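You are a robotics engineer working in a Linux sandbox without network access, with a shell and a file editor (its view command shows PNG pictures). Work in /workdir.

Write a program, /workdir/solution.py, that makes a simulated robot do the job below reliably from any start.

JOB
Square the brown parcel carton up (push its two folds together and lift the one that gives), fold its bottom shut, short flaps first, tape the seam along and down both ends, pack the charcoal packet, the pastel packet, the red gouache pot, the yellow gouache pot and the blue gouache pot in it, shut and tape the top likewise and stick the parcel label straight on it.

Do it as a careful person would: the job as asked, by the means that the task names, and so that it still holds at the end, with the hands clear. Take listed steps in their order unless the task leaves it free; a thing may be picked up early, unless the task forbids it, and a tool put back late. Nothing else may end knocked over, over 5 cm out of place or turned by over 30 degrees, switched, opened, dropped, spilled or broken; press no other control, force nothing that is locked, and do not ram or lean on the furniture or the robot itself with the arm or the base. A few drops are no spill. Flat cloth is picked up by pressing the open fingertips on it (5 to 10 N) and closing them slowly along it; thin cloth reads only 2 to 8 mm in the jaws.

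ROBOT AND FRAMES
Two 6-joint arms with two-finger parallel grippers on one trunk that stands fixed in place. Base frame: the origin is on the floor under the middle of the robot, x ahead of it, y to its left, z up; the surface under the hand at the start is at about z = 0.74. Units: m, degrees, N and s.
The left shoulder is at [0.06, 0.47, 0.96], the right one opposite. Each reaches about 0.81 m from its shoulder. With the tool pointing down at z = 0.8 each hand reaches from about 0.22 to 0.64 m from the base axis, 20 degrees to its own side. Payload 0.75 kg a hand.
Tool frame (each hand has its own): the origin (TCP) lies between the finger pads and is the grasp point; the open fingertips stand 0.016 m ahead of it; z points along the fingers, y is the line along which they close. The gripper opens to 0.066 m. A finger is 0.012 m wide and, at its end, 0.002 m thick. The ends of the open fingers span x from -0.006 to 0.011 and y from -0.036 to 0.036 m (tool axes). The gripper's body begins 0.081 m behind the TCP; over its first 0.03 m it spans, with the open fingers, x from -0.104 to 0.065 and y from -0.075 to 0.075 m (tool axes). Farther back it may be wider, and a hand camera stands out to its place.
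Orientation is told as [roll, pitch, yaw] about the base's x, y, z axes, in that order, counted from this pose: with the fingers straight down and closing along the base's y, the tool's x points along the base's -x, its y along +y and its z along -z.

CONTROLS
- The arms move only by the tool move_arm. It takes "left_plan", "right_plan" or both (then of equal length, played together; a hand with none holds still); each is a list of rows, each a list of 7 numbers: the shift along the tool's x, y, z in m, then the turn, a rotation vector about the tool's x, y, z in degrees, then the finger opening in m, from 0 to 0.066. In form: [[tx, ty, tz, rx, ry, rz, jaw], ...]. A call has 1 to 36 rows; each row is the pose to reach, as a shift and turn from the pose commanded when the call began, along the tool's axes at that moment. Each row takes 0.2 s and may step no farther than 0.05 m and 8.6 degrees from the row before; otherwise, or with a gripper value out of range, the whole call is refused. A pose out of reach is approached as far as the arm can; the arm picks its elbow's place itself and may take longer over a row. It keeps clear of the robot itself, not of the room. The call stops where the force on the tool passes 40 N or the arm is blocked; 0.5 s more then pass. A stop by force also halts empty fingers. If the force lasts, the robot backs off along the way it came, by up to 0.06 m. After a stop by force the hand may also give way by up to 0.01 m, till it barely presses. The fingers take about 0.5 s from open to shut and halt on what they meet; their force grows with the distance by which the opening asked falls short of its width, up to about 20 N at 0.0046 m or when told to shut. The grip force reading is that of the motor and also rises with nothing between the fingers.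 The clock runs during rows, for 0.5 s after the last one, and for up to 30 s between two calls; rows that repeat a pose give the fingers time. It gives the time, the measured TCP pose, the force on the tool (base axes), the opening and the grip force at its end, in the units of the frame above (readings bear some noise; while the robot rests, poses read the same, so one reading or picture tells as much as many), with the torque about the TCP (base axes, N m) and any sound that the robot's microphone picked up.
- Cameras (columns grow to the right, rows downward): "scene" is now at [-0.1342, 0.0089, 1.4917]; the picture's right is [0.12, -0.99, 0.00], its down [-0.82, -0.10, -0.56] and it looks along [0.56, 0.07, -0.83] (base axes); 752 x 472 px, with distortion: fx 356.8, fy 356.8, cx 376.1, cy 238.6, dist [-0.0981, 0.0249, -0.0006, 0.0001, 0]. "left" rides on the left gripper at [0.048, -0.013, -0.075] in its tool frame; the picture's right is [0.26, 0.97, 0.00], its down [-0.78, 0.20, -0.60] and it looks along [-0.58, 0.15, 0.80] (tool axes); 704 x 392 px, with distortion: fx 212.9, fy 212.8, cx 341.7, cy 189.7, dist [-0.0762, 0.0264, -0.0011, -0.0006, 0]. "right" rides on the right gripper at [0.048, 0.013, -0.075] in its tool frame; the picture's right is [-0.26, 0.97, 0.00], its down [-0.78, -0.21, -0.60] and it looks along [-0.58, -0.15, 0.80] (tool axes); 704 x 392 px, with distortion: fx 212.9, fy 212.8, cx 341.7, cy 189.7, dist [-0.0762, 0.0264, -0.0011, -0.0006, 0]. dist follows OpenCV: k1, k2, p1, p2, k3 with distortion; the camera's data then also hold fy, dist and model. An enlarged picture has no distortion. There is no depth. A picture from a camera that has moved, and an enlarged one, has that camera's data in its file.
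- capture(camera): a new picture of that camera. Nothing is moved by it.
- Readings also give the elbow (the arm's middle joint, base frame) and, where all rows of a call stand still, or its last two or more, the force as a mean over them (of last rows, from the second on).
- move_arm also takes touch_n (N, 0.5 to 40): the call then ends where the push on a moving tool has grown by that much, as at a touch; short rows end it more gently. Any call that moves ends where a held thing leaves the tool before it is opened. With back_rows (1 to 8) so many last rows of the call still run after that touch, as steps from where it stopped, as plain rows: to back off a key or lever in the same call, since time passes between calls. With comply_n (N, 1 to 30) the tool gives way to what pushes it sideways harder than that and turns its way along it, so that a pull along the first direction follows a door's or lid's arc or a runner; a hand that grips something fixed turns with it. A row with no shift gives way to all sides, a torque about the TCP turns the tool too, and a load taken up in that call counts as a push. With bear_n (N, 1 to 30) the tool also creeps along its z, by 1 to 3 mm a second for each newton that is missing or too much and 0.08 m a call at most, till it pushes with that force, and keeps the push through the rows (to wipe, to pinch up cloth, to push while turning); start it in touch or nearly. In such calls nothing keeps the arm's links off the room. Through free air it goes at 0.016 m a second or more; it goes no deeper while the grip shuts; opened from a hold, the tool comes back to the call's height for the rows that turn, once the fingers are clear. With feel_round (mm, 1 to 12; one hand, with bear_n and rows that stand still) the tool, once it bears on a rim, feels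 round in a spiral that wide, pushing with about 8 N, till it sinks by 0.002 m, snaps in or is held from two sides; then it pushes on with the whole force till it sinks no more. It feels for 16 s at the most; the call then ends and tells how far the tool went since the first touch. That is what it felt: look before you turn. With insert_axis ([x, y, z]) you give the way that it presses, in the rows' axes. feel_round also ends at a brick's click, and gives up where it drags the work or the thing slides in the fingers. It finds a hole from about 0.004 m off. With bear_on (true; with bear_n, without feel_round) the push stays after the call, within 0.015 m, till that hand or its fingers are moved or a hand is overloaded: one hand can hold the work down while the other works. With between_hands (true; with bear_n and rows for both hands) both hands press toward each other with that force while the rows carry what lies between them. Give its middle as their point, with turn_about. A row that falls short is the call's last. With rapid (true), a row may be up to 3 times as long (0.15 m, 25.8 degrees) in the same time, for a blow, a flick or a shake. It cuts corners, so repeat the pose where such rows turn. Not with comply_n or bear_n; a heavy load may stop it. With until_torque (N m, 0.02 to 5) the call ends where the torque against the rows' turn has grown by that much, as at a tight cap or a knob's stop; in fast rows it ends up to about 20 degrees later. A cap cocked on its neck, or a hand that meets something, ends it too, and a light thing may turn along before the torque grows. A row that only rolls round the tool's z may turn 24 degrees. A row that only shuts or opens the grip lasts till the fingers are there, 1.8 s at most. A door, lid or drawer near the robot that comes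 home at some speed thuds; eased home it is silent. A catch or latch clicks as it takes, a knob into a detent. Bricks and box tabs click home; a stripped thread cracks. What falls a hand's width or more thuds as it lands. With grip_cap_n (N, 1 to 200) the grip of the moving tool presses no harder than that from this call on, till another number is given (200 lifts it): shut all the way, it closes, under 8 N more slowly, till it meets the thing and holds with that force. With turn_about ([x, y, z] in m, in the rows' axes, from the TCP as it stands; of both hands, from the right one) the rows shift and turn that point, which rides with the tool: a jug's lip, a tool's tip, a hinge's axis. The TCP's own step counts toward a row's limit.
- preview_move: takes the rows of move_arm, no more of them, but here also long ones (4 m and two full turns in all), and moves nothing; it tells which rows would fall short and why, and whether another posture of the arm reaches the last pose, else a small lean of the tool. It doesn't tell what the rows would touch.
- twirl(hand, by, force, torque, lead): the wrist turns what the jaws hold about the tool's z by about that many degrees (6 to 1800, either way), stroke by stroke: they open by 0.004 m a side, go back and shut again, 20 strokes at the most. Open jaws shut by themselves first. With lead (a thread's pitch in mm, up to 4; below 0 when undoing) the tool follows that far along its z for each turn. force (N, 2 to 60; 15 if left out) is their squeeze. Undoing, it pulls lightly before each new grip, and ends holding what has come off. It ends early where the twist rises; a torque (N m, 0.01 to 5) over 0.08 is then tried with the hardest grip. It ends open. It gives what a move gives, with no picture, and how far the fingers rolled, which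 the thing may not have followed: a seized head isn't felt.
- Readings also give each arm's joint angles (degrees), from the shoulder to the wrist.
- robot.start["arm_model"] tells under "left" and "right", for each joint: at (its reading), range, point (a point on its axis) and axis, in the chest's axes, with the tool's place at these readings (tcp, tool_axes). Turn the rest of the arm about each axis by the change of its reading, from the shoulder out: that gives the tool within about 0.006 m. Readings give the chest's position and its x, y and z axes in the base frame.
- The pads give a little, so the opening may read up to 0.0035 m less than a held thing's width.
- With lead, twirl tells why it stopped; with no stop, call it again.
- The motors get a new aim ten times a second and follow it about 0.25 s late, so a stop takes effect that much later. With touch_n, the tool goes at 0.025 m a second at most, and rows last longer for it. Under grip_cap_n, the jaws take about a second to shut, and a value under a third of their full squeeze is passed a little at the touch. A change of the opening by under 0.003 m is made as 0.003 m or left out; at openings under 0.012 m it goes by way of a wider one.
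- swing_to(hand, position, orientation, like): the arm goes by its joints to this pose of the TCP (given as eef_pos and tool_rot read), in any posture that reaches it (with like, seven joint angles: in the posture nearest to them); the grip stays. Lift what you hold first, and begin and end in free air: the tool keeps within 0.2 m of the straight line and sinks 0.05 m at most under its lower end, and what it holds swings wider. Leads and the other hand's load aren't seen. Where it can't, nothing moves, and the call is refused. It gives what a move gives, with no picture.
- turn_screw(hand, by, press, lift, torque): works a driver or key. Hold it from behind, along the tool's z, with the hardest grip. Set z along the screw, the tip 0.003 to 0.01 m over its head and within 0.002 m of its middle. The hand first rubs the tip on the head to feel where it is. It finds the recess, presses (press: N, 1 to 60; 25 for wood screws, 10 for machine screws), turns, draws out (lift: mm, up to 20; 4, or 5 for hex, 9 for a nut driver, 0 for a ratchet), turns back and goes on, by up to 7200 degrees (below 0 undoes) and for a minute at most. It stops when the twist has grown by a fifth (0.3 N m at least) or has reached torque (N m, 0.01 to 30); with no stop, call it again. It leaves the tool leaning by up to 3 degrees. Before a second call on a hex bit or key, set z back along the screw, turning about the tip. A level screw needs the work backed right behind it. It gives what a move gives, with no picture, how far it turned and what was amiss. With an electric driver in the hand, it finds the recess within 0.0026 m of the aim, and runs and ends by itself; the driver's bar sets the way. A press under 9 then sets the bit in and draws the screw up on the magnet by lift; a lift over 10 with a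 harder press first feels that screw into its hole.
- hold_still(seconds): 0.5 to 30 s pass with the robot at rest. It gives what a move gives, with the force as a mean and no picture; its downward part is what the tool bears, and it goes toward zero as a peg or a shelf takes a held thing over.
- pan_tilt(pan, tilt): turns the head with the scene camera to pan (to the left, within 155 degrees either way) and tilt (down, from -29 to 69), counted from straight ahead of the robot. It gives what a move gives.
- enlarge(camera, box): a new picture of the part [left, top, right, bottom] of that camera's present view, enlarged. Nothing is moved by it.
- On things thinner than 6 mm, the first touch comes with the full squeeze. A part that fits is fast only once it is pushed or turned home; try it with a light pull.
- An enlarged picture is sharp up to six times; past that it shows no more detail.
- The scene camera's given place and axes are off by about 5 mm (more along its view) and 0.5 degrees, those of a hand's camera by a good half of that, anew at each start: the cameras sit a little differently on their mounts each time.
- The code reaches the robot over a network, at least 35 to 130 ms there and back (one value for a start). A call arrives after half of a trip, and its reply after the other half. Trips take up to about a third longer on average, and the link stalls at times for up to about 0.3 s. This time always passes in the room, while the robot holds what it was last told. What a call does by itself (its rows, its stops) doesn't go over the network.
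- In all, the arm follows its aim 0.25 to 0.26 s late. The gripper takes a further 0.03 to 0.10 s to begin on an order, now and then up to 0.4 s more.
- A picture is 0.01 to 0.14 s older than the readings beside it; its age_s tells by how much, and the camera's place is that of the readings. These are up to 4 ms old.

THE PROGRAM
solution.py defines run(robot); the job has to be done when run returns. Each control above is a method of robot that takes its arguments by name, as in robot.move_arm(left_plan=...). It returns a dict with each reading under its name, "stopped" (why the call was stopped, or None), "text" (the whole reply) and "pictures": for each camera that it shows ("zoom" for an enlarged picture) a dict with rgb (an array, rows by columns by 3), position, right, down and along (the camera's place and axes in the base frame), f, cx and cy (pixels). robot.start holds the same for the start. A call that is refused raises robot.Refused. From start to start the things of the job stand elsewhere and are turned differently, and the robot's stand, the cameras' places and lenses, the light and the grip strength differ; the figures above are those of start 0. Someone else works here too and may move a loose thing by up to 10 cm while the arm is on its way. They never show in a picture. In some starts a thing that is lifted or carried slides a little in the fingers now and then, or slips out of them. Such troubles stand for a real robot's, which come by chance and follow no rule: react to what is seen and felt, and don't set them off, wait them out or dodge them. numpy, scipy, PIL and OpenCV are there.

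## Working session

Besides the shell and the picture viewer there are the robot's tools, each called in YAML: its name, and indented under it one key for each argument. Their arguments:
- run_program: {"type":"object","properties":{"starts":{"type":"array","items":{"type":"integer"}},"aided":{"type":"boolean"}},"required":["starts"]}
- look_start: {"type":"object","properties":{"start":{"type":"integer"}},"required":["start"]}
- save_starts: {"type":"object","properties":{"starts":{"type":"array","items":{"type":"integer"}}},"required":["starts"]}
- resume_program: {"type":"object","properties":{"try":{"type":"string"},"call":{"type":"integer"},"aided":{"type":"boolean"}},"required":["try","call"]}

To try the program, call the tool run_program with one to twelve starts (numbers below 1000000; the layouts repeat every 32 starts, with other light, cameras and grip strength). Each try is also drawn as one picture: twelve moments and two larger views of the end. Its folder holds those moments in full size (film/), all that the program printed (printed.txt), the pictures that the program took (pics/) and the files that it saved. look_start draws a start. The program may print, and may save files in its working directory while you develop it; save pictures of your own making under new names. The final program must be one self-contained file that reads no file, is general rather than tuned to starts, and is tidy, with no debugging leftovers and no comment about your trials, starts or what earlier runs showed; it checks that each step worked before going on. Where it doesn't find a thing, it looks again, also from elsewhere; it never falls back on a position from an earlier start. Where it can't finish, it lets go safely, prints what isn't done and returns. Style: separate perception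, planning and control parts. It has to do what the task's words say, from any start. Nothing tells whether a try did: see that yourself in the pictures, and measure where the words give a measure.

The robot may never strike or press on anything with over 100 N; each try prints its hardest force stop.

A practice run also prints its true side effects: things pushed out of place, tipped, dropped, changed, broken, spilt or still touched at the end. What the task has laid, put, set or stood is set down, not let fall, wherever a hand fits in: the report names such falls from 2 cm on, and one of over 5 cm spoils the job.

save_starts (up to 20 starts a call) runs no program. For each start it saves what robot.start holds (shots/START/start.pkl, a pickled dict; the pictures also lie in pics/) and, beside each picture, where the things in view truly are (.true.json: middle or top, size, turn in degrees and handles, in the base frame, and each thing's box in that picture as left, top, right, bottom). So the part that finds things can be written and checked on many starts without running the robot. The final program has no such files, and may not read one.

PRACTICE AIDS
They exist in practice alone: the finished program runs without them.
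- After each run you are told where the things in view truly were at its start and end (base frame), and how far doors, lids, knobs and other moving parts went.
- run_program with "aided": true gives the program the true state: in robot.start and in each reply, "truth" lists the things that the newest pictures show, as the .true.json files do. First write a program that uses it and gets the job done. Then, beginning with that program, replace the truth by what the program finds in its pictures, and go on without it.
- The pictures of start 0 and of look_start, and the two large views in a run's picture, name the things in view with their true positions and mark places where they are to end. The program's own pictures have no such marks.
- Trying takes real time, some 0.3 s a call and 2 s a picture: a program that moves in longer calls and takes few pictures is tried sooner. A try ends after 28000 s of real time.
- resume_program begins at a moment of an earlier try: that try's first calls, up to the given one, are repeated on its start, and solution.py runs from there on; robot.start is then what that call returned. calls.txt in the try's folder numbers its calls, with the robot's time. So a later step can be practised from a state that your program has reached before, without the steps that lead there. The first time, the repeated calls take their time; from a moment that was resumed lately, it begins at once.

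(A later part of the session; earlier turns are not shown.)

```bash
cd /workdir; cat dev/src/d_plan.py
```

```text
# ======================================================================================
# Planning: hand poses
# ======================================================================================

SIGN = {LEFT: -1, RIGHT: 1}  # the end of the carton's x axis at which each hand works


def pitched(direction, pitch):
    cos, sin = cos_sin(pitch)
    return cos * unit(direction) - sin * Z


def level_jaws(direction, pitch):
    """Tool axes along a level direction, pitched down, closing sideways and with the camera underneath."""
    return tool_axes(pitched(direction, pitch), np.cross(Z, direction))


def with_point_at(point, rotation, local):
    """The tool pose that brings a point of the tool frame to a place."""
    return pose(point - rotation @ local, rotation)


def tip_corners(jaw):
    return FINGERTIP + block((-0.0055, 0.0055), (-jaw / 2 - 0.002, jaw / 2 + 0.002), (0.001,))


def touching(point, normal, rotation, jaw):
    """The fingertips over a point of a surface, with their nearest corner on it."""
    corners = tip_corners(jaw) @ rotation.T
    middle = corners.mean(axis=0)
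    return pose(point - middle - normal * ((corners - middle) @ normal).min(), rotation)


def both(poses_of, *arguments):
    """Paths for both hands, from a function of the hand and one waypoint's arguments."""
    return {hand: [poses_of(hand, *values) for values in zip(*arguments)] for hand in HANDS}


def away(hand, tool):
    """A short way back along the fingers and up, as far as the arm easily reaches."""
    path = [backed(tool, 0.04), raised(backed(tool, 0.04), np.clip(1.0 - tool[2, 3], 0.0, 0.08))]
    return [tool] + [waypoint for waypoint in path if stretch(hand, waypoint) < 0.595]


def drawn_in(hand, tool):
    """The pose, moved toward the shoulder as far as it takes for the arm to reach it easily."""
    wrist = backed(tool, HAND)[:3, 3] - SHOULDER[hand]
    excess = np.hypot(*wrist[:2]) - np.sqrt(EASY_STRETCH ** 2 - wrist[2] ** 2)
    return shifted(tool, -max(excess, 0.0) * unit(wrist * [1, 1, 0]))


# Making room --------------------------------------------------------------------------

GUN_ASIDE = np.array([0.345, -0.305])
SQUARING_PLACE = np.array([0.485, 0.02, -90.0])


def outline(xs, ys, count=12):
    return block(np.linspace(*xs, count), np.linspace(*ys, count), (0.0,))


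GUN_BULK = (drum(*GUN_ROLL[:2], ROLL_RADIUS, (0.0, 0.056)), block((-0.155, -0.03), (-0.03, 0.0), (0.0, 0.05)),
            block((-0.04, 0.0), (-0.03, 0.035), (0.0, 0.01)),
            np.vstack([drum(*GUN_ROLLER[:2], 0.016, (0.0, 0.058)), block((0.06,), (-0.03, 0.04), (0.0, 0.058))]))
GUN_FLANK = np.vstack([np.linspace(GUN_ROLL - ROLL_RADIUS * Y, end, 12) for end in ([-0.155, -0.03, 0.0], GUN_ROLLER - 0.016 * Y)])


def gun_bulk(gun):
    return [place(gun, corners) for corners in GUN_BULK]


def drawing_hold(gun):
    """Straight down on the handle, with the hand's camera toward its tail and so clear of the label feeder."""
    return gun @ pose(GUN_HOLD + GUN_Z * Z, DOWN)


def gun_hold(gun):
    """With the hand's camera toward the roller, so that the wrist can follow the seam."""
    return drawing_hold(gun) @ level(0, 0, 0, 180)


def gun_aside(label):
    """Where the gun lies least in the way: near the robot, with its roll as far right as the label feeder allows."""
    def cost(frame):
        flank = place(invert(label) @ frame, GUN_FLANK)[:, :2]
        gap = np.linalg.norm(np.maximum(np.abs(flank - FEEDER_MIDDLE) - FEEDER_HALF, 0), axis=1).min()
        return abs(left_of_best(frame)) + 0.0003 * yaw_of(frame) - 5 * min(gap, 0.012)

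    return min((level(GUN_ASIDE[0], y, TABLE_Z, yaw) for y in np.arange(GUN_ASIDE[1] - 0.008, -0.2, 0.002)
                for yaw in (0, 4, 8, 12)), key=cost)


def left_of_best(gun):
    """How far the lying gun's roll is from where it would be least in the way."""
    return place(gun, GUN_ROLL)[1] - GUN_ROLL[1] - GUN_ASIDE[1]


def squaring_place(room):
    """Where the flat carton, with the fingers beside both its folds, has room."""
    half = FLAT_HALF + CARD
    needed = np.vstack([outline((-half, half), (-0.137, 0.137), 30), outline((-half - 0.03, -half), (-0.045, 0.045)),
                        outline((half, half + 0.045), (-0.025, 0.025))])

    def cost(change):
        x, y, yaw = SQUARING_PLACE + change
        gap = room.around(place(level(x, y, TABLE_Z, yaw), needed))
        return np.linalg.norm(change * [1, 1, 0.004]) - 5 * min(gap, 0.012)

    changes = block(np.arange(-0.04, 0.021, 0.01), np.arange(-0.05, 0.051, 0.005), (-9, -6, -3, 0, 3, 6, 9))
    x, y, yaw = SQUARING_PLACE + min(changes, key=cost)
    return level(x, y, TABLE_Z, yaw)


def on_flat_carton(hand, flat, height):
    """The open fingertips over the flat carton's walls."""
    rotation = level_jaws(-SIGN[hand] * flat[:3, 0], 65)
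    return touching(place(flat, [SIGN[hand] * 0.125, 0.0, 0.008 + height]), Z, rotation, JAW_OPEN)


# Squaring -----------------------------------------------------------------------------

FRONT_CORNER = FINGERTIP + [-0.0055, 0.0, 0.001]
KNIFE_EDGE = FINGERTIP + [0.0, -JAW_OPEN / 2, 0.001]
OVERBEND = 135
FOLD_HEIGHTS = (0.001, 0.0025, -0.001, 0.0, 0.004)  # the right fold gives only to a push at the level of its crease
SQUEEZES = {LEFT: ((70, 90, 105, 135), (0.012, 0.013, 0.011, 0.006)), RIGHT: ((35, 90, 100), (0.012, 0.007, 0.005))}


def at_fold(hand, flat, angle, squeeze, height):
    """The left fingertips at the left fold, or the right hand's lower fingertip at the right one.

    Up to square the right fold rises round the crease next to it. Beyond, it stays and the left fold rises.
    Unless a squeeze is given, the hand aims as far inside the fold as it takes to move it at that angle.
    """
    squeeze = np.interp(angle, *SQUEEZES[hand]) if squeeze is None else squeeze
    crease = np.array([LENGTH - FLAT_HALF, 0.0, CARD])
    (cos, sin), (cos_over, sin_over) = cos_sin(min(angle, 90)), cos_sin(max(angle - 90, 0))
    right = crease + WIDTH * np.array([cos, 0.0, sin]) - 0.001 * Z
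    left = crease + LENGTH * np.array([-cos_over, 0.0, sin_over])
    left += [np.interp(angle, [30, 90], [0, -CARD]), 0.0, np.interp(angle, [30, 90], [0.001, 0.012])]
    inward = -SIGN[hand] * unit(right - left)
    if hand == LEFT:
        rotation = level_jaws(flat[:3, 0], np.interp(angle, [35, 88, 120], [74, 43, 25]))
        return with_point_at(place(flat, left + squeeze * inward + height * Z), rotation, FRONT_CORNER)
    rotation = tool_axes(pitched(-flat[:3, 0], np.interp(angle, [10, 60, 90, 140], [75, 45, 45, 25])), Z)
    return with_point_at(place(flat, right + squeeze * inward + height * Z), rotation, KNIFE_EDGE)


def off_fold(hand, tool, flat):
    along = flat[:3, 0]
    offsets = (0.03 * (Z - along), 0.15 * Z - 0.05 * along) if hand == LEFT else (0.04 * along, 0.06 * (Z + along))
    return [shifted(tool, offset) for offset in offsets]


# Moving the carton --------------------------------------------------------------------

FOLDING_PLACE = np.array([0.35, 0.0, -90.0])
BOTTOM_TAPING_PLACE, TOP_TAPING_PLACE = np.array([0.352, -0.066, -37.0]), np.array([0.374, -0.067, -37.0])
TIPPING_PLACE, PACKING_PLACE = np.array([0.40, 0.03, -90.0]), np.array([0.365, 0.05, -90.0])
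LABELLING_PLACE = np.array([0.345, 0.02, -105.0])
BOTTOM_UP_Z, UPRIGHT_Z = TABLE_Z + LONG_HINGE + FLAP, TABLE_Z + LID


def standing(spot, height):
    return level(spot[0], spot[1], height, spot[2])


def clear_of_gun(spot, gun):
    """A place for the carton, moved away from a gun that lies too far left, and turned to stay within reach."""
    return spot + np.clip(left_of_best(gun), 0.0, 0.035) * np.array([0.0, 1.0, 200.0])


def round_short_flap(hand, carton, angle=90.0, bend=0.0, back=0.0):
    """The jaws round the free edge of a short flap, which is bent outward; the walls are at the given angle."""
    wall = np.array([*cos_sin(angle), 0.0])
    outward = SIGN[hand] * np.cross(wall, Z)
    flap = turn(wall, SIGN[hand] * bend) @ Z
    point = SIGN[hand] * LENGTH / 2 * X + CARD / 2 * outward + 0.04 * wall + SHORT_HINGE * Z + 0.062 * flap
    cos, sin = cos_sin(20)
    return backed(carton @ pose(point, tool_axes(-cos * flap - sin * wall, np.cross(flap, wall))), back)


def standing_up(carton, goal):
    """Frames that take the lying carton to where it stands."""
    lifted = pose([0.45, 0.02, 0.93], goal[:3, :3] @ turn(X, 90))
    return [raised(carton, 0.01), raised(carton, 0.05), lifted, raised(blend(lifted, goal, 0.5), 0.025),
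            raised(goal, 0.03), goal]


@dataclass(frozen=True)
class Hold:
    """Fingertips side by side on the end walls. They grip with their ends or their sides, but not aslant."""
    across: float
    height: float
    pitch: float
    jaw: float
    squeeze: float

    def at(self, hand, carton, gap):
        outward = SIGN[hand] * X
        point = (END + gap) * outward + [0.0, self.across, self.height]
        return carton @ touching(point, outward, level_jaws(-outward, self.pitch), self.jaw)

    def way_to(self, hand, carton):
        """From the side of the hand's shoulder, with the hand's body above the long flaps."""
        if not self.pitch:
            return [raised(self.at(hand, carton, 0.03), 0.1), self.at(hand, carton, 0.02)]
        above = replace(self, height=0.05, pitch=85).at(hand, carton, 0.02)
        nearer = carton[:3, 1] * np.sign((SHOULDER[hand] - carton[:3, 3]) @ carton[:3, 1])
        return [shifted(above, 0.06 * nearer + 0.04 * Z), above, self.at(hand, carton, 0.014)]


TIPPING_HOLD = Hold(-0.05, 0.0, 0, 0.05, 0.011)


def sliding_hold(frames):
    """Amid the end walls, or nearer to the shoulders where the carton stands or goes too far off for that."""
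    height = 0.015 if frames[0][2, 3] < BOTTOM_UP_Z - 0.01 else -0.025
    holds = [Hold(across, height, 72, JAW_OPEN, 0.009) for across in (0.0, -0.025, -0.05)]
    return next((hold for hold in holds
                 if all(stretch(hand, hold.at(hand, frame, 0.02)) < 0.595 for hand in HANDS for frame in frames)), holds[-1])


def sliding(carton, goal):
    return [blend(carton, goal, share) for share in np.linspace(0, 1, 7)]


def tipping(carton):
    """Frames in which the carton is rolled onto its far wall, close above the table."""
    frames = []
    for angle in range(0, 91, 10):
        cos, sin = cos_sin(angle)
        middle = [np.interp(angle, [0, 90], [TIPPING_PLACE[0], 0.48]), TIPPING_PLACE[1], TABLE_Z + 0.02]
        frames.append(pose(middle + ((LONG_HINGE + FLAP) * cos + SIDE * sin) * Z, turn(Z, -90) @ turn(X, -angle)))
    return [raised(carton, 0.02)] + frames + [raised(frames[-1], -0.02)]


# Folding ------------------------------------------------------------------------------

PUSHING_JAW, HOLDING_JAW = 0.04, 0.052
SHORT_OVERBEND = 160
FLAP_SIDESTEPS = (-0.003, -0.011, 0.005)  # across the carton, tried in turn while a hand catches on a long flap
HOLDING_AXES = level_jaws(X - 0.35 * Y, 53)


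def on_flap(hinge, inward, angle, rotation, jaw, depth=0.0, radius=0.05):
    """Fingertips on the outer face of a flap that is folded in by an angle, in the carton's frame."""
    cos, sin = cos_sin(angle)
    normal = sin * Z - cos * inward
    return touching(hinge + radius * (sin * inward + cos * Z) + (CARD / 2 - depth) * normal, normal, rotation, jaw)


def on_short_flap(hand, carton, angle):
    """The hands' cameras face each other, for that is their slimmer side."""
    inward = -SIGN[hand] * X
    rotation = rolled(level_jaws(inward, np.interp(angle, [60, 150], [65, 88])), 180)
    return carton @ on_flap(SHORT_HINGE * Z - (END - CARD / 2) * inward, inward, angle, rotation, PUSHING_JAW)


def on_long_flap(hand, carton, angle, radius, depth, along=0.025):
    """The left hand has the far flap and reaches it along the seam, so that it can go on to hold both."""
    inward = SIGN[hand] * Y
    jaw, rotation = PUSHING_JAW, level_jaws(Y - 0.4 * X, 53)
    if hand == LEFT:
        jaw = HOLDING_JAW
        rotation = level_jaws(X - np.interp(angle, [-40, 10], [1.1, 0.35]) * Y, np.interp(angle, [-40, 10], [42, 53]))
    hinge = LONG_HINGE * Z - (SIDE - CARD / 2) * inward + along * X
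    return carton @ on_flap(hinge, inward, angle, rotation, jaw, depth, radius)


def folding_long_flaps(carton):
    """Paths on which each hand in turn folds its flap, while the other keeps the light carton from sliding away.

    The far flap springs half way back, and is pressed down again once the near one is shut.
    """
    start = min(*carton.long, 0) - 10
    gap, on_wall, opposite, nearer = 0.0003 * start - 0.009, -0.015, 0.053, -0.025
    propping, shut = (3, 0.03 if carton.long[0] < 20 else on_wall, 0.0), (90, 0.058, 0.014)
    stations = [((start, 0.062, gap, opposite), (start, 0.05, gap)),
                ((start, 0.062, 0.0, opposite), (start, 0.05, 0.0)),
                ((0, 0.062, 0.0, opposite), propping),
                ((20, 0.058, 0.01, opposite), propping),
                ((55, 0.046, 0.008, opposite), propping),
                ((88, 0.042, 0.006, opposite), propping),
                ((45, 0.04, -0.004, opposite), propping),
                ((0, 0.005, -0.014, opposite), propping),
                ((0, on_wall, -0.004, opposite), (3, 0.06, 0.0)),
                ((0, on_wall, 0.013, opposite), (20, 0.06, 0.003)),
                ((0, on_wall, 0.011, opposite), (55, 0.058, 0.003)),
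                ((0, on_wall, 0.002, opposite), (90, 0.058, 0.003)),
                ((0, on_wall, -0.014, opposite), shut),
                ((0, 0.03, -0.01, nearer), shut),
                ((35, 0.048, 0.0, nearer), shut),
                ((90, 0.041, 0.008, nearer), shut),
                ((90, 0.041, 0.014, nearer), shut)]
    paths = {}
    for hand, own in zip(HANDS, zip(*stations)):
        waypoints = np.vstack([np.linspace(first, second, 3, endpoint=False) for first, second in zip(own, own[1:])] + [own[-1]])
        path = [on_long_flap(hand, carton.frame, *waypoint) for waypoint in waypoints]
        paths[hand] = [raised(path[0], 0.08)] + path
    return paths


def spreading(hand, carton, angle):
    """The shut fingertips on the inner face of a long flap that is bent outward by an angle.

    Both hands push toward the left end, where the left one can reach the far flap.
    """
    outward = -SIGN[hand] * Y
    along = SIGN[hand] * np.interp(angle, [-22, 0], [0.02, 0]) - 0.05
    return carton @ on_flap(LONG_HINGE * Z + (SIDE - CARD / 2) * outward + along * X, outward, angle,
                            rolled(level_jaws(-SIGN[hand] * X, 66), 180), 0.0, radius=0.06)


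def astride_seam(carton, depth):
    """The left fingertips on both long flaps, toward their near end."""
    return carton @ touching(np.array([-0.055, 0.0, LID - depth]), Z, HOLDING_AXES, HOLDING_JAW)


def beside_seam(carton, depth):
    """The left fingertips on the far flap, out of the tape gun's way."""
    return carton @ touching(np.array([-0.02, 0.06, LID - depth]), Z, level_jaws(X - 1.5 * Y, 47), HOLDING_JAW)


# Packing ------------------------------------------------------------------------------

# Where the goods stand, clear of the sweep of the short flaps, and the pitch at which the hand fits in there.
SLOTS = dict(zip(GOODS, ((-0.0485, 0.0, 82), (0.0485, 0.0, 82), (0.0, 0.052, 66), (0.0, -0.052, 103), (0.0, 0.0, 80))))
SPREAD = 36
CLEAR_OF_FLAPS = UPRIGHT_Z + SHORT_HINGE + FLAP + 0.018


def goods_grip(good, low=False):
    """The hand's pose in the frame of one of the goods. A low grip also takes a pot that lies on its side."""
    height = good.size[2] + 0.001 if not good.round else 0.031 if low else 0.042
    return pose(height * Z, level_jaws(X, SLOTS[good][2]))


def within(carton, frame):
    return bool(np.all(np.abs(place(invert(carton), frame[:3, 3])[:2]) < (END, SIDE)))


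def depth_in_deck(points, margins):
    return np.min(DECK[:, ::2].max(axis=0) + margins - points[:, ::2], axis=1).max()


def leaning_hold(frame, grip):
    """The hand on a thing; it leans about the thing's length where a finger would else meet the robot's deck."""
    fingers = np.vstack([finger(side, JAW_OPEN, length, 0.003) for side in (-1, 1) for length in (0.06, 0.075, 0.095)])
    lean = np.clip(1200 * depth_in_deck(place(frame @ grip, fingers), 0.002), 0, 16)
    return pose(place(frame, grip[:3, 3]), frame[:3, :3] @ turn(X, np.copysign(lean, frame[1, 0])) @ grip[:3, :3])


def way_to_goods(shape, frame, grip, carton, others, later):
    """From high up down to a hold on a thing that clears the robot, the carton and the other things, and suits later poses."""
    def cost(turned):
        tool = turned @ grip
        hand = place(tool, np.vstack(HAND_SOLIDS))
        fingers = place(tool, block((0,), (-0.045, 0.045), (0,)))
        gap = min([np.linalg.norm(fingers[:, :2] - other[:2, 3], axis=1).min() for other in others], default=1)
        in_flaps = place(invert(carton), hand)[:, 0].max() + END + 0.015
        too_far, too_near = stretch(LEFT, raised(tool, 0.05)) - EASY_STRETCH, NEAREST_WRIST - wrist_radius(LEFT, tool)
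        faults = [depth_in_deck(hand, (0.015, 0.025)), in_flaps, too_far, 0.3 * too_near, 0.045 - gap]
        return abs(yaw_of(turned)) + 4000 * np.maximum(faults, 0).sum()

    for turned in sorted((frame @ level(0, 0, 0, yaw) for yaw in range(0, 360, 10 if shape.round else 180)), key=cost):
        hold = leaning_hold(turned, grip)
        way = [drawn_in(LEFT, raised(turned @ grip, CLEAR_OF_FLAPS - frame[2, 3])), raised(hold, 0.05), hold]
        if posture_for(LEFT, way + way[:1] + later, PARK_JOINTS) is not None:
            return way
    raise Trouble(f"the {shape.name} is out of reach")


def into_slot(good, carton):
    """Frames of a thing from over the carton's near flap down to its place; it leans toward the middle."""
    along, across, _ = SLOTS[good]
    floor = -LID + CARD * (2 if along else 1)
    slot = carton @ pose([along, across, floor], turn(Y, -150 * along) @ turn(Z, 90))
    high = carton @ level(-0.06, 0.0, CLEAR_OF_FLAPS - carton[2, 3], 90)
    inside = carton @ pose([along / 3, across / 2, 0.055], invert(carton)[:3, :3] @ slot[:3, :3])
    return [high, inside, shifted(slot, 0.032 * Z - 0.1 * along * carton[:3, 0]), slot]


# Taping -------------------------------------------------------------------------------

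# Each waypoint: the roller's place along the seam, its height over the lid, and the rise of the handle.
OVER_FAR_END = (0.115, 0.04, 100)


@dataclass(frozen=True)
class Stroke:
    """The roller comes by some waypoints, is pressed on at the first of the next, rolls along those and leaves.

    Pressing changes a waypoint as given per metre; on the walls that makes up for the gun twisting in the jaws.
    It goes on till the hand lags by the firm length, or to the deepest. Afterward the tape shows at the spots, with
    more than the given contrast. While spots stay bare, the sidesteps across the seam are tried in turn; on the walls
    they are mostly to the left, since the twisting gun runs off to the right.
    """
    coming: tuple
    rolling: tuple
    leaving: tuple
    pressing: tuple
    firm: float
    deepest: float
    spots: tuple
    contrast: float
    sidesteps: tuple = (0.0, 0.011, -0.011)


def wall_spots(end):
    return tuple((end * END, 0, LID - depth) for depth in (0.013, 0.024, 0.035))


def lid_spots(end):
    return tuple((end * along, 0, LID) for along in np.arange(0.006, 0.112, 0.013))


ON_WALL = END - 0.001 + ROLLER_RADIUS
UP_FAR_WALL = Stroke(((0.165, 0.045, 105), (0.168, -0.034, 119)),
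                     tuple((ON_WALL, height, np.interp(height, [0.0, 0.03], [120, 112]))
                           for height in (-0.034, -0.046, -0.012, -0.027, 0.002, -0.013, 0.012, 0.0, 0.03)),
                     (OVER_FAR_END,), (-1, 0.35, 220), 0.0145, 0.044, wall_spots(1), 0.12, (0.004, 0.015, 0.026, -0.008))
ALONG_FAR_HALF = Stroke(((0.09, 0.045, 87),),
                        tuple((x, ROLLER_RADIUS, np.interp(x, [0.008, 0.07], [96, 85]))
                              for x in (0.09, 0.106, 0.09, 0.07, 0.04, 0.008)),
                        ((0.008, 0.035, 96),), (0, -1, 0), 0.011, 0.024, lid_spots(1), 0.04)
ALONG_NEAR_HALF = Stroke(((0.018, 0.045, 95),),
                         tuple((x, ROLLER_RADIUS, 93 + 60 * x) for x in (0.018, -0.025, -0.07, -0.122)),
                         ((-0.135, 0.035, 80),), (0, -1, 0), 0.011, 0.024, lid_spots(-1), 0.04)
DOWN_NEAR_WALL = Stroke(((-0.168, 0.045, 55), (-0.168, -0.006, 37)),
                        tuple((-ON_WALL, *rest) for rest in ((-0.014, 34), (-0.005, 34), (-0.02, 34), (-0.034, 34),
                                                             (-0.046, 34), (-0.046, 48))),
                        ((-0.16, -0.03, 52), (-0.165, 0.035, 60)), (1, 0.5, -230), 0.011, 0.04, wall_spots(-1), 0.07,
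                        (0.007, 0.019, 0.031, -0.004))
STROKES = (UP_FAR_WALL, ALONG_FAR_HALF, ALONG_NEAR_HALF, DOWN_NEAR_WALL)
SNAGGED_LAG = 0.018  # the roller lags by this much along a face when it is caught on an edge


def behind_far_wall(carton):
    """The way to some places from which the hand's camera sees the end wall that the scene camera cannot."""
    points = [[0.18, -0.08, LID + 0.055]] + [[0.18, across, LID + 0.008] for across in (0.0, -0.014, 0.014)]
    return [drawn_in(RIGHT, carton @ pose(point, level_jaws(-X, 88))) for point in points]


def gun_on(carton, along, height, rise):
    """The gun over the seam; it leans a little toward the shoulder where the arm would have to reach too far."""
    cos, sin = cos_sin(rise)
    handle = sin * Z - cos * X
    upright = np.column_stack([-handle, np.cross(Y, handle), -Y])

    def leaning(angle):
        return carton @ with_point_at(np.array([along, 0.0, LID + height]), turn(X, angle) @ upright, ROLLER)

    def excess(tool):
        return max(stretch(RIGHT, tool) - EASY_STRETCH, wrist_radius(RIGHT, tool) - FARTHEST_LADEN_WRIST)

    leans = [18, 12, 6, 0]
    return leaning(np.interp(0.0, [excess(leaning(lean) @ gun_grip()) for lean in leans], leans))


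def beyond_carton(carton):
    """A gun pose on the way between its resting place and the far end of the seam."""
    return shifted(gun_on(carton, 0.155, 0.032, 105), -0.11 * carton[:3, 1])


def off_carton(carton, gun):
    """Gun poses that take the roller from wherever it is on the carton to over the far end of the seam."""
    along, across, _ = place(invert(carton) @ gun, ROLLER)
    if abs(across) > 0.05:
        return []
    if abs(along) < END:
        return [gun_on(carton, along, 0.05, 95), gun_on(carton, *OVER_FAR_END)]
    waypoints = [(0.168, 0.035, 105)] if along > 0 else [*DOWN_NEAR_WALL.leaving, (0.0, 0.05, 90)]
    return [gun_on(carton, *waypoint) for waypoint in waypoints + [OVER_FAR_END]]


def pivoted(gun, angle):
    """The gun with its handle raised by an angle and its roller end still on the table, from where it would fall flat."""
    nose = pose(np.vstack(GUN_BULK)[:, 0].max() * X)
    return gun @ nose @ pose(np.zeros(3), turn(Y, angle)) @ invert(nose)


def lifting(gun):
    """Hand poses along which the lying gun swings down in the jaws, till it hangs free."""
    swinging = [pivoted(gun, angle) @ gun_grip(angle, 0.0) for angle in np.linspace(0, GUN_HANG, 5)[1:]]
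    return swinging + [raised(swinging[-1], 0.035)]


def laying_down(gun, hang, slide):
    """Hand poses from where the hanging gun's roller end meets the table, to where the hand took the lying gun."""
    gun = gun @ pose((GUN_SLIDE / 2 - slide) * X)
    return [pivoted(gun, (hang - 14) * share) @ gun_grip(hang * share, slide) for share in np.linspace(1, 0, 4)]


def way_to_seam(gun, carton):
    """Gun poses from where it hangs over its resting place to beside the far end of the seam."""
    high = raised(pivoted(gun, GUN_HANG), 0.1)
    return [high] + swung(high, beyond_carton(carton))


def swung(first, second, count=8):
    """Gun poses from one to the other, with the roller on a straight line."""
    middle = pose(ROLLER)
    return [blend(first @ middle, second @ middle, share) @ invert(middle) for share in np.linspace(0, 1, count + 1)[1:]]


# Labelling ----------------------------------------------------------------------------


def pinch_on(label, along, height, bend=LABEL_BEND):
    """The frame of the label's held end, which is bent up so that the hand clears what the label lies on."""
    return label @ pose([LABEL_LENGTH / 2 - LABEL_FREE + along, 0.0, height], turn(Y, bend))


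def at_feeder(label, along, height):
    """The hand at the label's end; it is steeper where the feeder stands close to the robot."""
    bends = [LABEL_BEND + 25, LABEL_BEND + 12, LABEL_BEND]
    nearness = [-wrist_radius(RIGHT, pinch_on(label, along, height, bend) @ label_grip()) for bend in bends]
    bend = np.interp(-NEAREST_WRIST, nearness, bends)
    return pinch_on(label, along, height, bend) @ label_grip()


def to_label(label):
    return [at_feeder(label, *offset) for offset in ((-0.015, 0.08), (-0.025, 0.02), (-0.025, 0), (0, 0))]


def peeling(label):
    return [at_feeder(label, *offset) for offset in ((0.005, 0.025), (0.02, 0.055), (0.035, 0.085), (0.04, 0.15))]


def label_place(carton):
    """Amid the far long flap, with the free end toward the left hand."""
    return carton @ level(0.005, SIDE / 2 - 0.001, LID, 180)


def laying(spot):
    """Frames of the held end, from where the free end meets the carton till the label lies on it."""
    chords = ((LABEL_BEND + LABEL_DROOP, 1.0), (45, 0.995), (35, 0.985), (25, 0.98), (15, 0.98))
    return [pinch_on(spot, LABEL_FREE * (1 - share * cos_sin(angle)[0]), LABEL_FREE * share * cos_sin(angle)[1])
            for angle, share in chords]


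def off_label(tool, label):
    return [shifted(tool, label[:3, :3] @ offset) for offset in ([-0.012, 0, -0.006], [-0.035, 0, -0.004], [-0.05, 0, 0.08])]


def on_label(label, along, depth, jaw):
    """The left fingertips on the label."""
    return label @ touching(np.array([along, 0.0, -depth]), Z, level_jaws(-X, 60), jaw)


def dabbing(label, jaw):
    """Pairs of hand poses over and on the label, all along it; rubbing would drag the light carton along."""
    return [[on_label(label, along, depth, jaw) for depth in (-0.01, 0.005)] for along in np.linspace(0.048, -0.048, 5)]
```

```bash
cd /workdir; sed -n 1,360p dev/src/e_job.py
```

```text
# ======================================================================================
# The job
# ======================================================================================

WORK_AREA = {FLAT_CARTON: ([0.37, 0.03], 0.17), GUN: ([0.38, -0.27], 0.16), LABEL: ([0.42, -0.42], 0.15),
             **{good: ([0.41, 0.41], 0.2) for good in GOODS}}
ATTEMPTS, TRIES = 8, 5  # of a whole step, and of a part of it


class Job:
    """Each step begins with a look, so that it can be tried again after any trouble."""

    def __init__(self, robot):
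        self.arms = Arms(robot)
        self.eyes = Eyes(self.arms)
        self.gun = self.gun_home = self.gun_rest = self.hang = self.grip = self.carton = None
        self.untaped, self.passes = {}, Counter()
        self.failures = 0

    def steps(self):
        return [("calibrating", self.calibrate),
                ("drawing the tape gun aside", self.draw_gun_aside),
                ("squaring the carton", self.square),
                ("standing it bottom up", partial(self.stand_up, standing(FOLDING_PLACE, BOTTOM_UP_Z))),
                ("shutting and taping the bottom", partial(self.seal, FOLDING_PLACE, BOTTOM_TAPING_PLACE)),
                ("tipping the carton over", self.tip_over),
                ("standing it upright", partial(self.stand_up, standing(PACKING_PLACE, UPRIGHT_Z))),
                ("spreading its flaps", partial(self.spread_long_flaps, PACKING_PLACE)),
                *[(f"packing the {good.name}", partial(self.pack, good)) for good in GOODS],
                ("shutting and taping the top", partial(self.seal, PACKING_PLACE, TOP_TAPING_PLACE)),
                ("putting the tape gun back", self.return_gun),
                ("sticking the label on", self.stick_label),
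                ("pressing the label down", self.press_label)]

    def attempt(self, step):
        for self.failures in range(ATTEMPTS):
            try:
                if self.failures:
                    self.withdraw()
                return step()
            except Trouble as trouble:
                print('  !! TROUBLE', DEV.n, trouble)
                last = trouble
                if isinstance(trouble, Slipped):
                    self.hold_gun(None)
        with suppress(Trouble):
            self.withdraw()
        raise last

    def withdraw(self):
        """Puts the gun down, lets go of the carton and takes the hands out of the way."""
        arms = self.arms
        if self.grip is not None:
            self.put_gun_down()
        arms.busy.clear()
        working = [hand for hand in HANDS if not arms.parked(hand)]
        if working:
            arms.grip({hand: min(arms.width(hand) + 0.015, JAW_OPEN) for hand in working})
        for hand in working:
            arms.move({hand: away(hand, arms.wanted(hand))})
        self.park()

    def reach(self, paths):
        """Brings hands to the start of their paths."""
        for hand, path in paths.items():
            self.arms.travel(hand, path)

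    def park(self, hands=HANDS):
        for hand in hands:
            self.arms.park(hand)

    def hover(self, thing, frame, paths_for):
        """Brings the hands near a thing, and again if it has been moved meanwhile. Gives its frame."""
        for _ in range(TRIES):
            self.reach(paths_for(frame))
            before, frame = frame, self.eyes.find(thing, frame[:2, 3])
            if close(before, frame, 0.015, 10) and not self.arms.parked(*paths_for(frame)):
                return frame
            print('  !! MOVED', thing.name, fr(before), fr(frame), tru(thing.name))
        raise Trouble(f"the {thing.name} does not stay put")

    def look_at_carton(self, *other_states):
        self.park()
        self.carton = self.eyes.find_carton(self.carton, *other_states)
        return self.carton.frame

    def go_to_carton(self, jaws, paths):
        """Brings the hands to the start of their paths, and makes sure that the carton is still there."""
        self.arms.grip(jaws)
        self.reach(paths)
        seen = self.eyes.carton(self.carton)
        if seen is not None and not close(seen.frame, self.carton.frame, 0.02, 10):
            raise Trouble("the carton has been moved")

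    # Getting ready --------------------------------------------------------------------

    def calibrate(self):
        arms, eyes = self.arms, self.eyes
        arms.grip({hand: JAW_OPEN for hand in HANDS})
        for hand in HANDS:
            arms.synchronise(hand)
            arms.glide(hand, [PARK_JOINTS])
        eyes.turn_head(0)
        eyes.learn_table_hue()
        for hand in HANDS:
            seen = 0
            for joints in SURVEY_POSTURES:
                arms.glide(hand, [joints, joints])
                seen += eyes.sight_fingertips(hand)
            arms.glide(hand, [PARK_JOINTS])
            if seen < len(SURVEY_POSTURES):
                raise Trouble(f"the {hand} fingertips are not to be seen")
        if eyes.update_calibration() > 0.002:
            raise Trouble("the camera and the arms do not agree")

    def feel_table(self, hand, tool):
        """Touches the table from just above it, and corrects the calibration by what is felt."""
        arms = self.arms
        corners = tip_corners(JAW_OPEN)
        arms.follow({hand: raised(tool, TABLE_Z + 0.002 - place(tool, corners)[:, 2].min())}, step=0.01)
        if arms.feel_down(hand) and place(arms.measured(hand), corners)[:, 2].min() < TABLE_Z + 0.0055:
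            self.eyes.calibration.touches += [(hand, arms.told(hand), corners, TABLE_Z)] * 3
            self.eyes.update_calibration()
        arms.move({hand: raised(tool, 0.015)}, step=0.01)

    def draw_gun_aside(self):
        self.gun = self.eyes.find(GUN, *WORK_AREA[GUN])
        self.gun_rest = gun_aside(self.eyes.find(LABEL, *WORK_AREA[LABEL]))
        self.draw_gun(self.gun_rest)

    def return_gun(self):
        self.bring_carton(LABELLING_PLACE, 0.02, 8)
        self.gun = self.eyes.find(GUN, self.gun[:2, 3])
        self.draw_gun(self.gun_home)

    def draw_gun(self, goal):
        """Slides the lying gun over the table."""
        self.grasp_gun(drawing_hold, FULL_GRIP, [drawing_hold(goal)])
        self.arms.follow({RIGHT: drawing_hold(goal)}, step=0.012)
        self.let_go_of_gun()
        self.gun = self.eyes.find(GUN, goal[:2, 3])
        if not close(self.gun, goal, 0.02, 12):
            raise Trouble("the gun has not come along")

    def settle_gun(self):
        """Sees to it that the gun lies at its resting place, between the carton and the label feeder."""
        self.gun = self.eyes.find(GUN, self.gun_rest[:2, 3])
        print('   gun at', fr(self.gun), 'rest', fr(self.gun_rest), tru('red tape gun'))
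        if not close(self.gun, self.gun_rest, 0.014, 6):
            self.draw_gun(self.gun_rest)

    def grasp_gun(self, hold, force, later):
        """Takes the lying gun by its handle, in a posture that also suits later poses."""
        arms = self.arms
        arms.grip({RIGHT: JAW_OPEN})
        self.gun = self.hover(GUN, self.gun, lambda gun: {RIGHT: [raised(hold(gun), 0.1), hold(gun), *later]})
        self.gun_home = self.gun if self.gun_home is None else self.gun_home
        arms.follow({RIGHT: [raised(hold(self.gun), 0.05), hold(self.gun)]}, step=0.015)
        arms.grip({RIGHT: 0.0}, force)
        if abs(arms.width(RIGHT) - HANDLE_WIDTH) > 0.005:
            raise Trouble("the gun's handle is not in the jaws")

    def let_go_of_gun(self):
        self.hold_gun(None)
        self.arms.grip({RIGHT: JAW_OPEN})
        self.arms.follow({RIGHT: raised(self.arms.wanted(RIGHT), np.clip(0.95 - self.arms.wanted(RIGHT)[2, 3], 0.02, 0.12))})
        self.arms.park(RIGHT)

    # Squaring -------------------------------------------------------------------------

    def square(self):
        if self.carton is None or self.carton.angle < 15:
            self.carton = Tube.of(self.lay_carton_ready(), 2)
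        self.open_carton(self.carton.flat, max(self.carton.angle - 8, 2), FOLD_HEIGHTS[self.failures % len(FOLD_HEIGHTS)])
        self.look_at_carton(*[Tube.of(self.carton.flat, angle) for angle in (2, 30)])
        if self.carton.angle < 55:
            raise Trouble("the carton does not stay open")

    def lay_carton_ready(self):
        """Slides the flat carton to where the fingers can get at both folds. Gives its frame."""
        arms, eyes = self.arms, self.eyes
        arms.grip({hand: JAW_OPEN for hand in HANDS})
        flat = eyes.find(FLAT_CARTON, *WORK_AREA[FLAT_CARTON])
        eyes.learn_backdrop(FLAT_CARTON.at(flat))
        goal = squaring_place(eyes.room(FLAT_CARTON.at(flat)))
        for attempt in range(TRIES):
            if close(flat, goal, 0.008 + 0.004 * attempt, 3 + attempt):
                return flat
            flat = self.hover(FLAT_CARTON, flat, lambda frame: both(on_flat_carton, [frame, frame, goal], [0.08, 0, 0]))
            arms.follow(both(on_flat_carton, [flat] * 2, [0.02, -0.004]), step=0.012)
            arms.follow(both(on_flat_carton, [goal], [-0.004]), step=0.012, angle=2)
            arms.follow(both(on_flat_carton, [goal], [0.08]))
            flat = eyes.find(FLAT_CARTON, goal[:2, 3], 0.15)
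            print('flat', fr(flat), 'goal', fr(goal))
        raise Trouble("the flat carton cannot be slid into the clear")

    def open_carton(self, flat, start, height):
        """Pushes the folds together and lifts the right one, to well beyond square for the creases to set."""
        arms, flat_still = self.arms, start < 5
        heights = {LEFT: 0.0, RIGHT: height}

        def folds(angles, squeezes=(None,)):
            return both(lambda hand, angle, squeeze: at_fold(hand, flat, angle, squeeze, heights[hand]),
                        angles, itertools.cycle(squeezes))

        def squeezed():
            return (arms.lag(RIGHT) - arms.lag(LEFT)) @ flat[:3, 0]

        beside = {hand: path[0] for hand, path in folds([start], [-0.012]).items()}
        later = folds(np.linspace(start, OVERBEND, 6))
        self.go_to_carton({hand: JAW_OPEN for hand in HANDS}, {hand: [raised(beside[hand], 0.08)] + later[hand] for hand in HANDS})
        arms.follow({hand: raised(beside[hand], 0.02) for hand in HANDS})
        for hand in HANDS if flat_still else [LEFT]:
            self.feel_table(hand, beside[hand])
        for gap in np.linspace(0.012, 0.003, 6):
            arms.follow(folds([start], [-gap]), step=0.005, hold=1)
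            for hand in HANDS:
                excess = arms.measured(hand)[2, 3] - beside[hand][2, 3]
                heights[hand] -= np.clip(excess, -0.001, 0.002) * (abs(excess) > 0.0007)
            print('   z', [float(round((arms.measured(hand)[2, 3] - beside[hand][2, 3]) * 1e3, 1)) for hand in HANDS], end='')
        arms.follow(folds([start]), step=0.005, hold=1)
        show(arms, 'pre'); angles('wall')
        angle = start
        for rising in np.array_split(np.arange(start + 2, 91, 2), 5):
            if squeezed() > (0.05 if angle < 50 else 0.03) or angle < 40 and flat_still and squeezed() < 0.012:
                break
            arms.follow(folds(rising), step=0.012)
            show(arms, 'th%d' % rising[-1]); angles('wall')
            angle = rising[-1]
        else:
            arms.follow(folds(np.arange(90, OVERBEND + 1, 5)), step=0.012)
            show(arms, 'over'); angles('wall')
            arms.wait(30)
            back = np.arange(OVERBEND - 5, 84, -5)
            arms.follow(folds(back, np.interp(back, [90, 110], [0.002, 0.007])), step=0.015)
            start = angle = 85
        if angle > start:
            arms.follow(folds(np.linspace(angle, start, 8), [0.004]), step=0.015)
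        arms.follow({hand: off_fold(hand, arms.wanted(hand), flat) for hand in HANDS}, step=0.012)
        self.carton = Tube.of(flat, 75)
        angles('wall')

    # Moving the carton ----------------------------------------------------------------

    def stand_up(self, goal):
        """Takes the lying carton by its near short flaps, squares it and stands it up."""
        if isinstance(self.carton, Tube):
            self.look_at_carton()
            lying = self.carton
            try:
                self.carry_by_flaps(standing_up(replace(lying, angle=90).frame, goal), lying.angle)
            finally:
                self.withdraw()
                self.look_at_carton(Carton(goal), lying)
        if isinstance(self.carton, Tube):
            raise Trouble("the carton is still lying")

    def carry_by_flaps(self, frames, angle=90.0):
        """Pinches both short flaps, takes the carton through the frames and leaves it there."""
        arms, carton, count = self.arms, self.carton.frame, len(frames)
        approach = both(round_short_flap, [raised(carton, 0.06), carton, carton], [angle] * 3, [0] * 3, [0.065, 0.05, 0])
        carrying = both(round_short_flap, frames, [90] * count, [0, 0] + [10] * (count - 2))
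        self.go_to_carton({hand: 0.055 for hand in HANDS}, {hand: approach[hand] + carrying[hand] for hand in HANDS})
        arms.follow(approach, step=0.02)
        arms.grip({hand: 0.0 for hand in HANDS}, GENTLE_GRIP)
        show(arms, 'pinch'); angles('wall')
        if not all(0.001 < arms.width(hand) < 0.007 for hand in HANDS):
            raise Trouble("a flap is not in the jaws")
        arms.follow(carrying, step=0.016, angle=3.5, despite_slip=True)
        show(arms, 'down'); angles('wall')
        arms.grip({hand: PUSHING_JAW for hand in HANDS})
        arms.follow(both(round_short_flap, frames[-1:], [90], [10], [0.055]))
        self.park()

    def carry_by_walls(self, hold, frames):
        """Squeezes the carton between the hands, takes it through the frames and leaves it there."""
        arms, frame = self.arms, self.carton.frame

        def holding(frames, gap):
            return both(hold.at, frames, [gap] * len(frames))

        approach = {hand: hold.way_to(hand, frame) for hand in HANDS}
        self.go_to_carton({hand: hold.jaw for hand in HANDS},
                          {hand: approach[hand] + holding(frames, 0.0)[hand] for hand in HANDS})
        arms.follow(approach)
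        gap = -hold.squeeze
        arms.follow(holding([frame], gap), step=0.008, hold=1)
        for first in range(0, len(frames), 4):
            give = (arms.lag(RIGHT) - arms.lag(LEFT)) @ frame[:3, 0] / 2
            print(DEV.n, 'carry %d gap %d give %d' % (first, gap * 1e3, give * 1e3), holdrep(arms))
            if first and give < 0.3 * hold.squeeze:
                break
            gap = np.clip(gap + give - hold.squeeze, -hold.squeeze - 0.012, -hold.squeeze + 0.004)
            arms.follow(holding(frames[first:first + 4], gap), step=0.015, angle=3.5)
            frame = frames[first:first + 4][-1]
        arms.follow(holding([frame], 0.015), step=0.012)
        arms.follow({hand: hold.way_to(hand, frame)[::-1] for hand in HANDS})
        self.park()

    def bring_carton(self, spot, distance, angle):
        """Sees to it that the standing carton is near enough to a place."""
        goal = standing(spot, self.carton.frame[2, 3])
        for attempt in range(TRIES):
            if close(self.look_at_carton(), goal, distance + 0.004 * attempt, angle + attempt):
                return
            frames = sliding(self.carton.frame, goal)
            if max(self.carton.short) < 45:
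                self.carry_by_flaps([raised(frame, 0.003) for frame in frames] + [goal])
            else:
                self.carry_by_walls(sliding_hold(frames), frames)
            self.carton = replace(self.carton, frame=goal)
        raise Trouble("the carton cannot be brought into place")

    def tip_over(self):
        if isinstance(self.carton, Carton):
            self.bring_carton(TIPPING_PLACE, 0.02, 8)
            frames = tipping(self.carton.frame)
            self.carry_by_walls(TIPPING_HOLD, frames)
            self.look_at_carton(Tube(*frames[-1][:2, 3], yaw_of(frames[-1]), 90, shut=True))
        if isinstance(self.carton, Carton):
            raise Trouble("the carton is still standing")

    # Folding --------------------------------------------------------------------------

    def seal(self, folding_place, taping_place):
        """Folds the upper flaps shut and tapes them."""
        if max(self.carton.long) > 30:
            self.look_at_carton(*self.carton.sprung())
        if max(self.carton.long) < 30:
            self.fold_short_flaps(folding_place)
            self.untaped, self.passes = {stroke: np.zeros(3) for stroke in STROKES}, Counter()
        if self.untaped:
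            self.park()
            self.settle_gun()
            self.bring_carton(clear_of_gun(taping_place, self.gun), 0.012, 5)
            loose = min(self.carton.long) < 80 or not self.passes
            if loose:
                self.fold_long_flaps()
            else:
                self.steady_lid()
            self.take_gun()
            self.tape(astride=loose)
            self.withdraw()
        self.inspect_tape()

    def fold_short_flaps(self, spot):
        """Bends the short flaps in well beyond level, for them to stay about level."""
        self.bring_carton(spot, 0.03, 12)
        arms, carton = self.arms, self.carton.frame
        catches = {hand: 0 for hand in HANDS}

        def pushing(first, last):
            angles = np.linspace(first, last, abs(last - first) // 10 + 1)
            return {hand: [on_short_flap(hand, carton @ pose(FLAP_SIDESTEPS[catches[hand]] * Y), angle) for angle in angles]
                    for hand in HANDS}

        self.go_to_carton({hand: PUSHING_JAW for hand in HANDS},
                          {hand: [raised(path[0], 0.06)] + path for hand, path in pushing(-20, SHORT_OVERBEND).items()})
```

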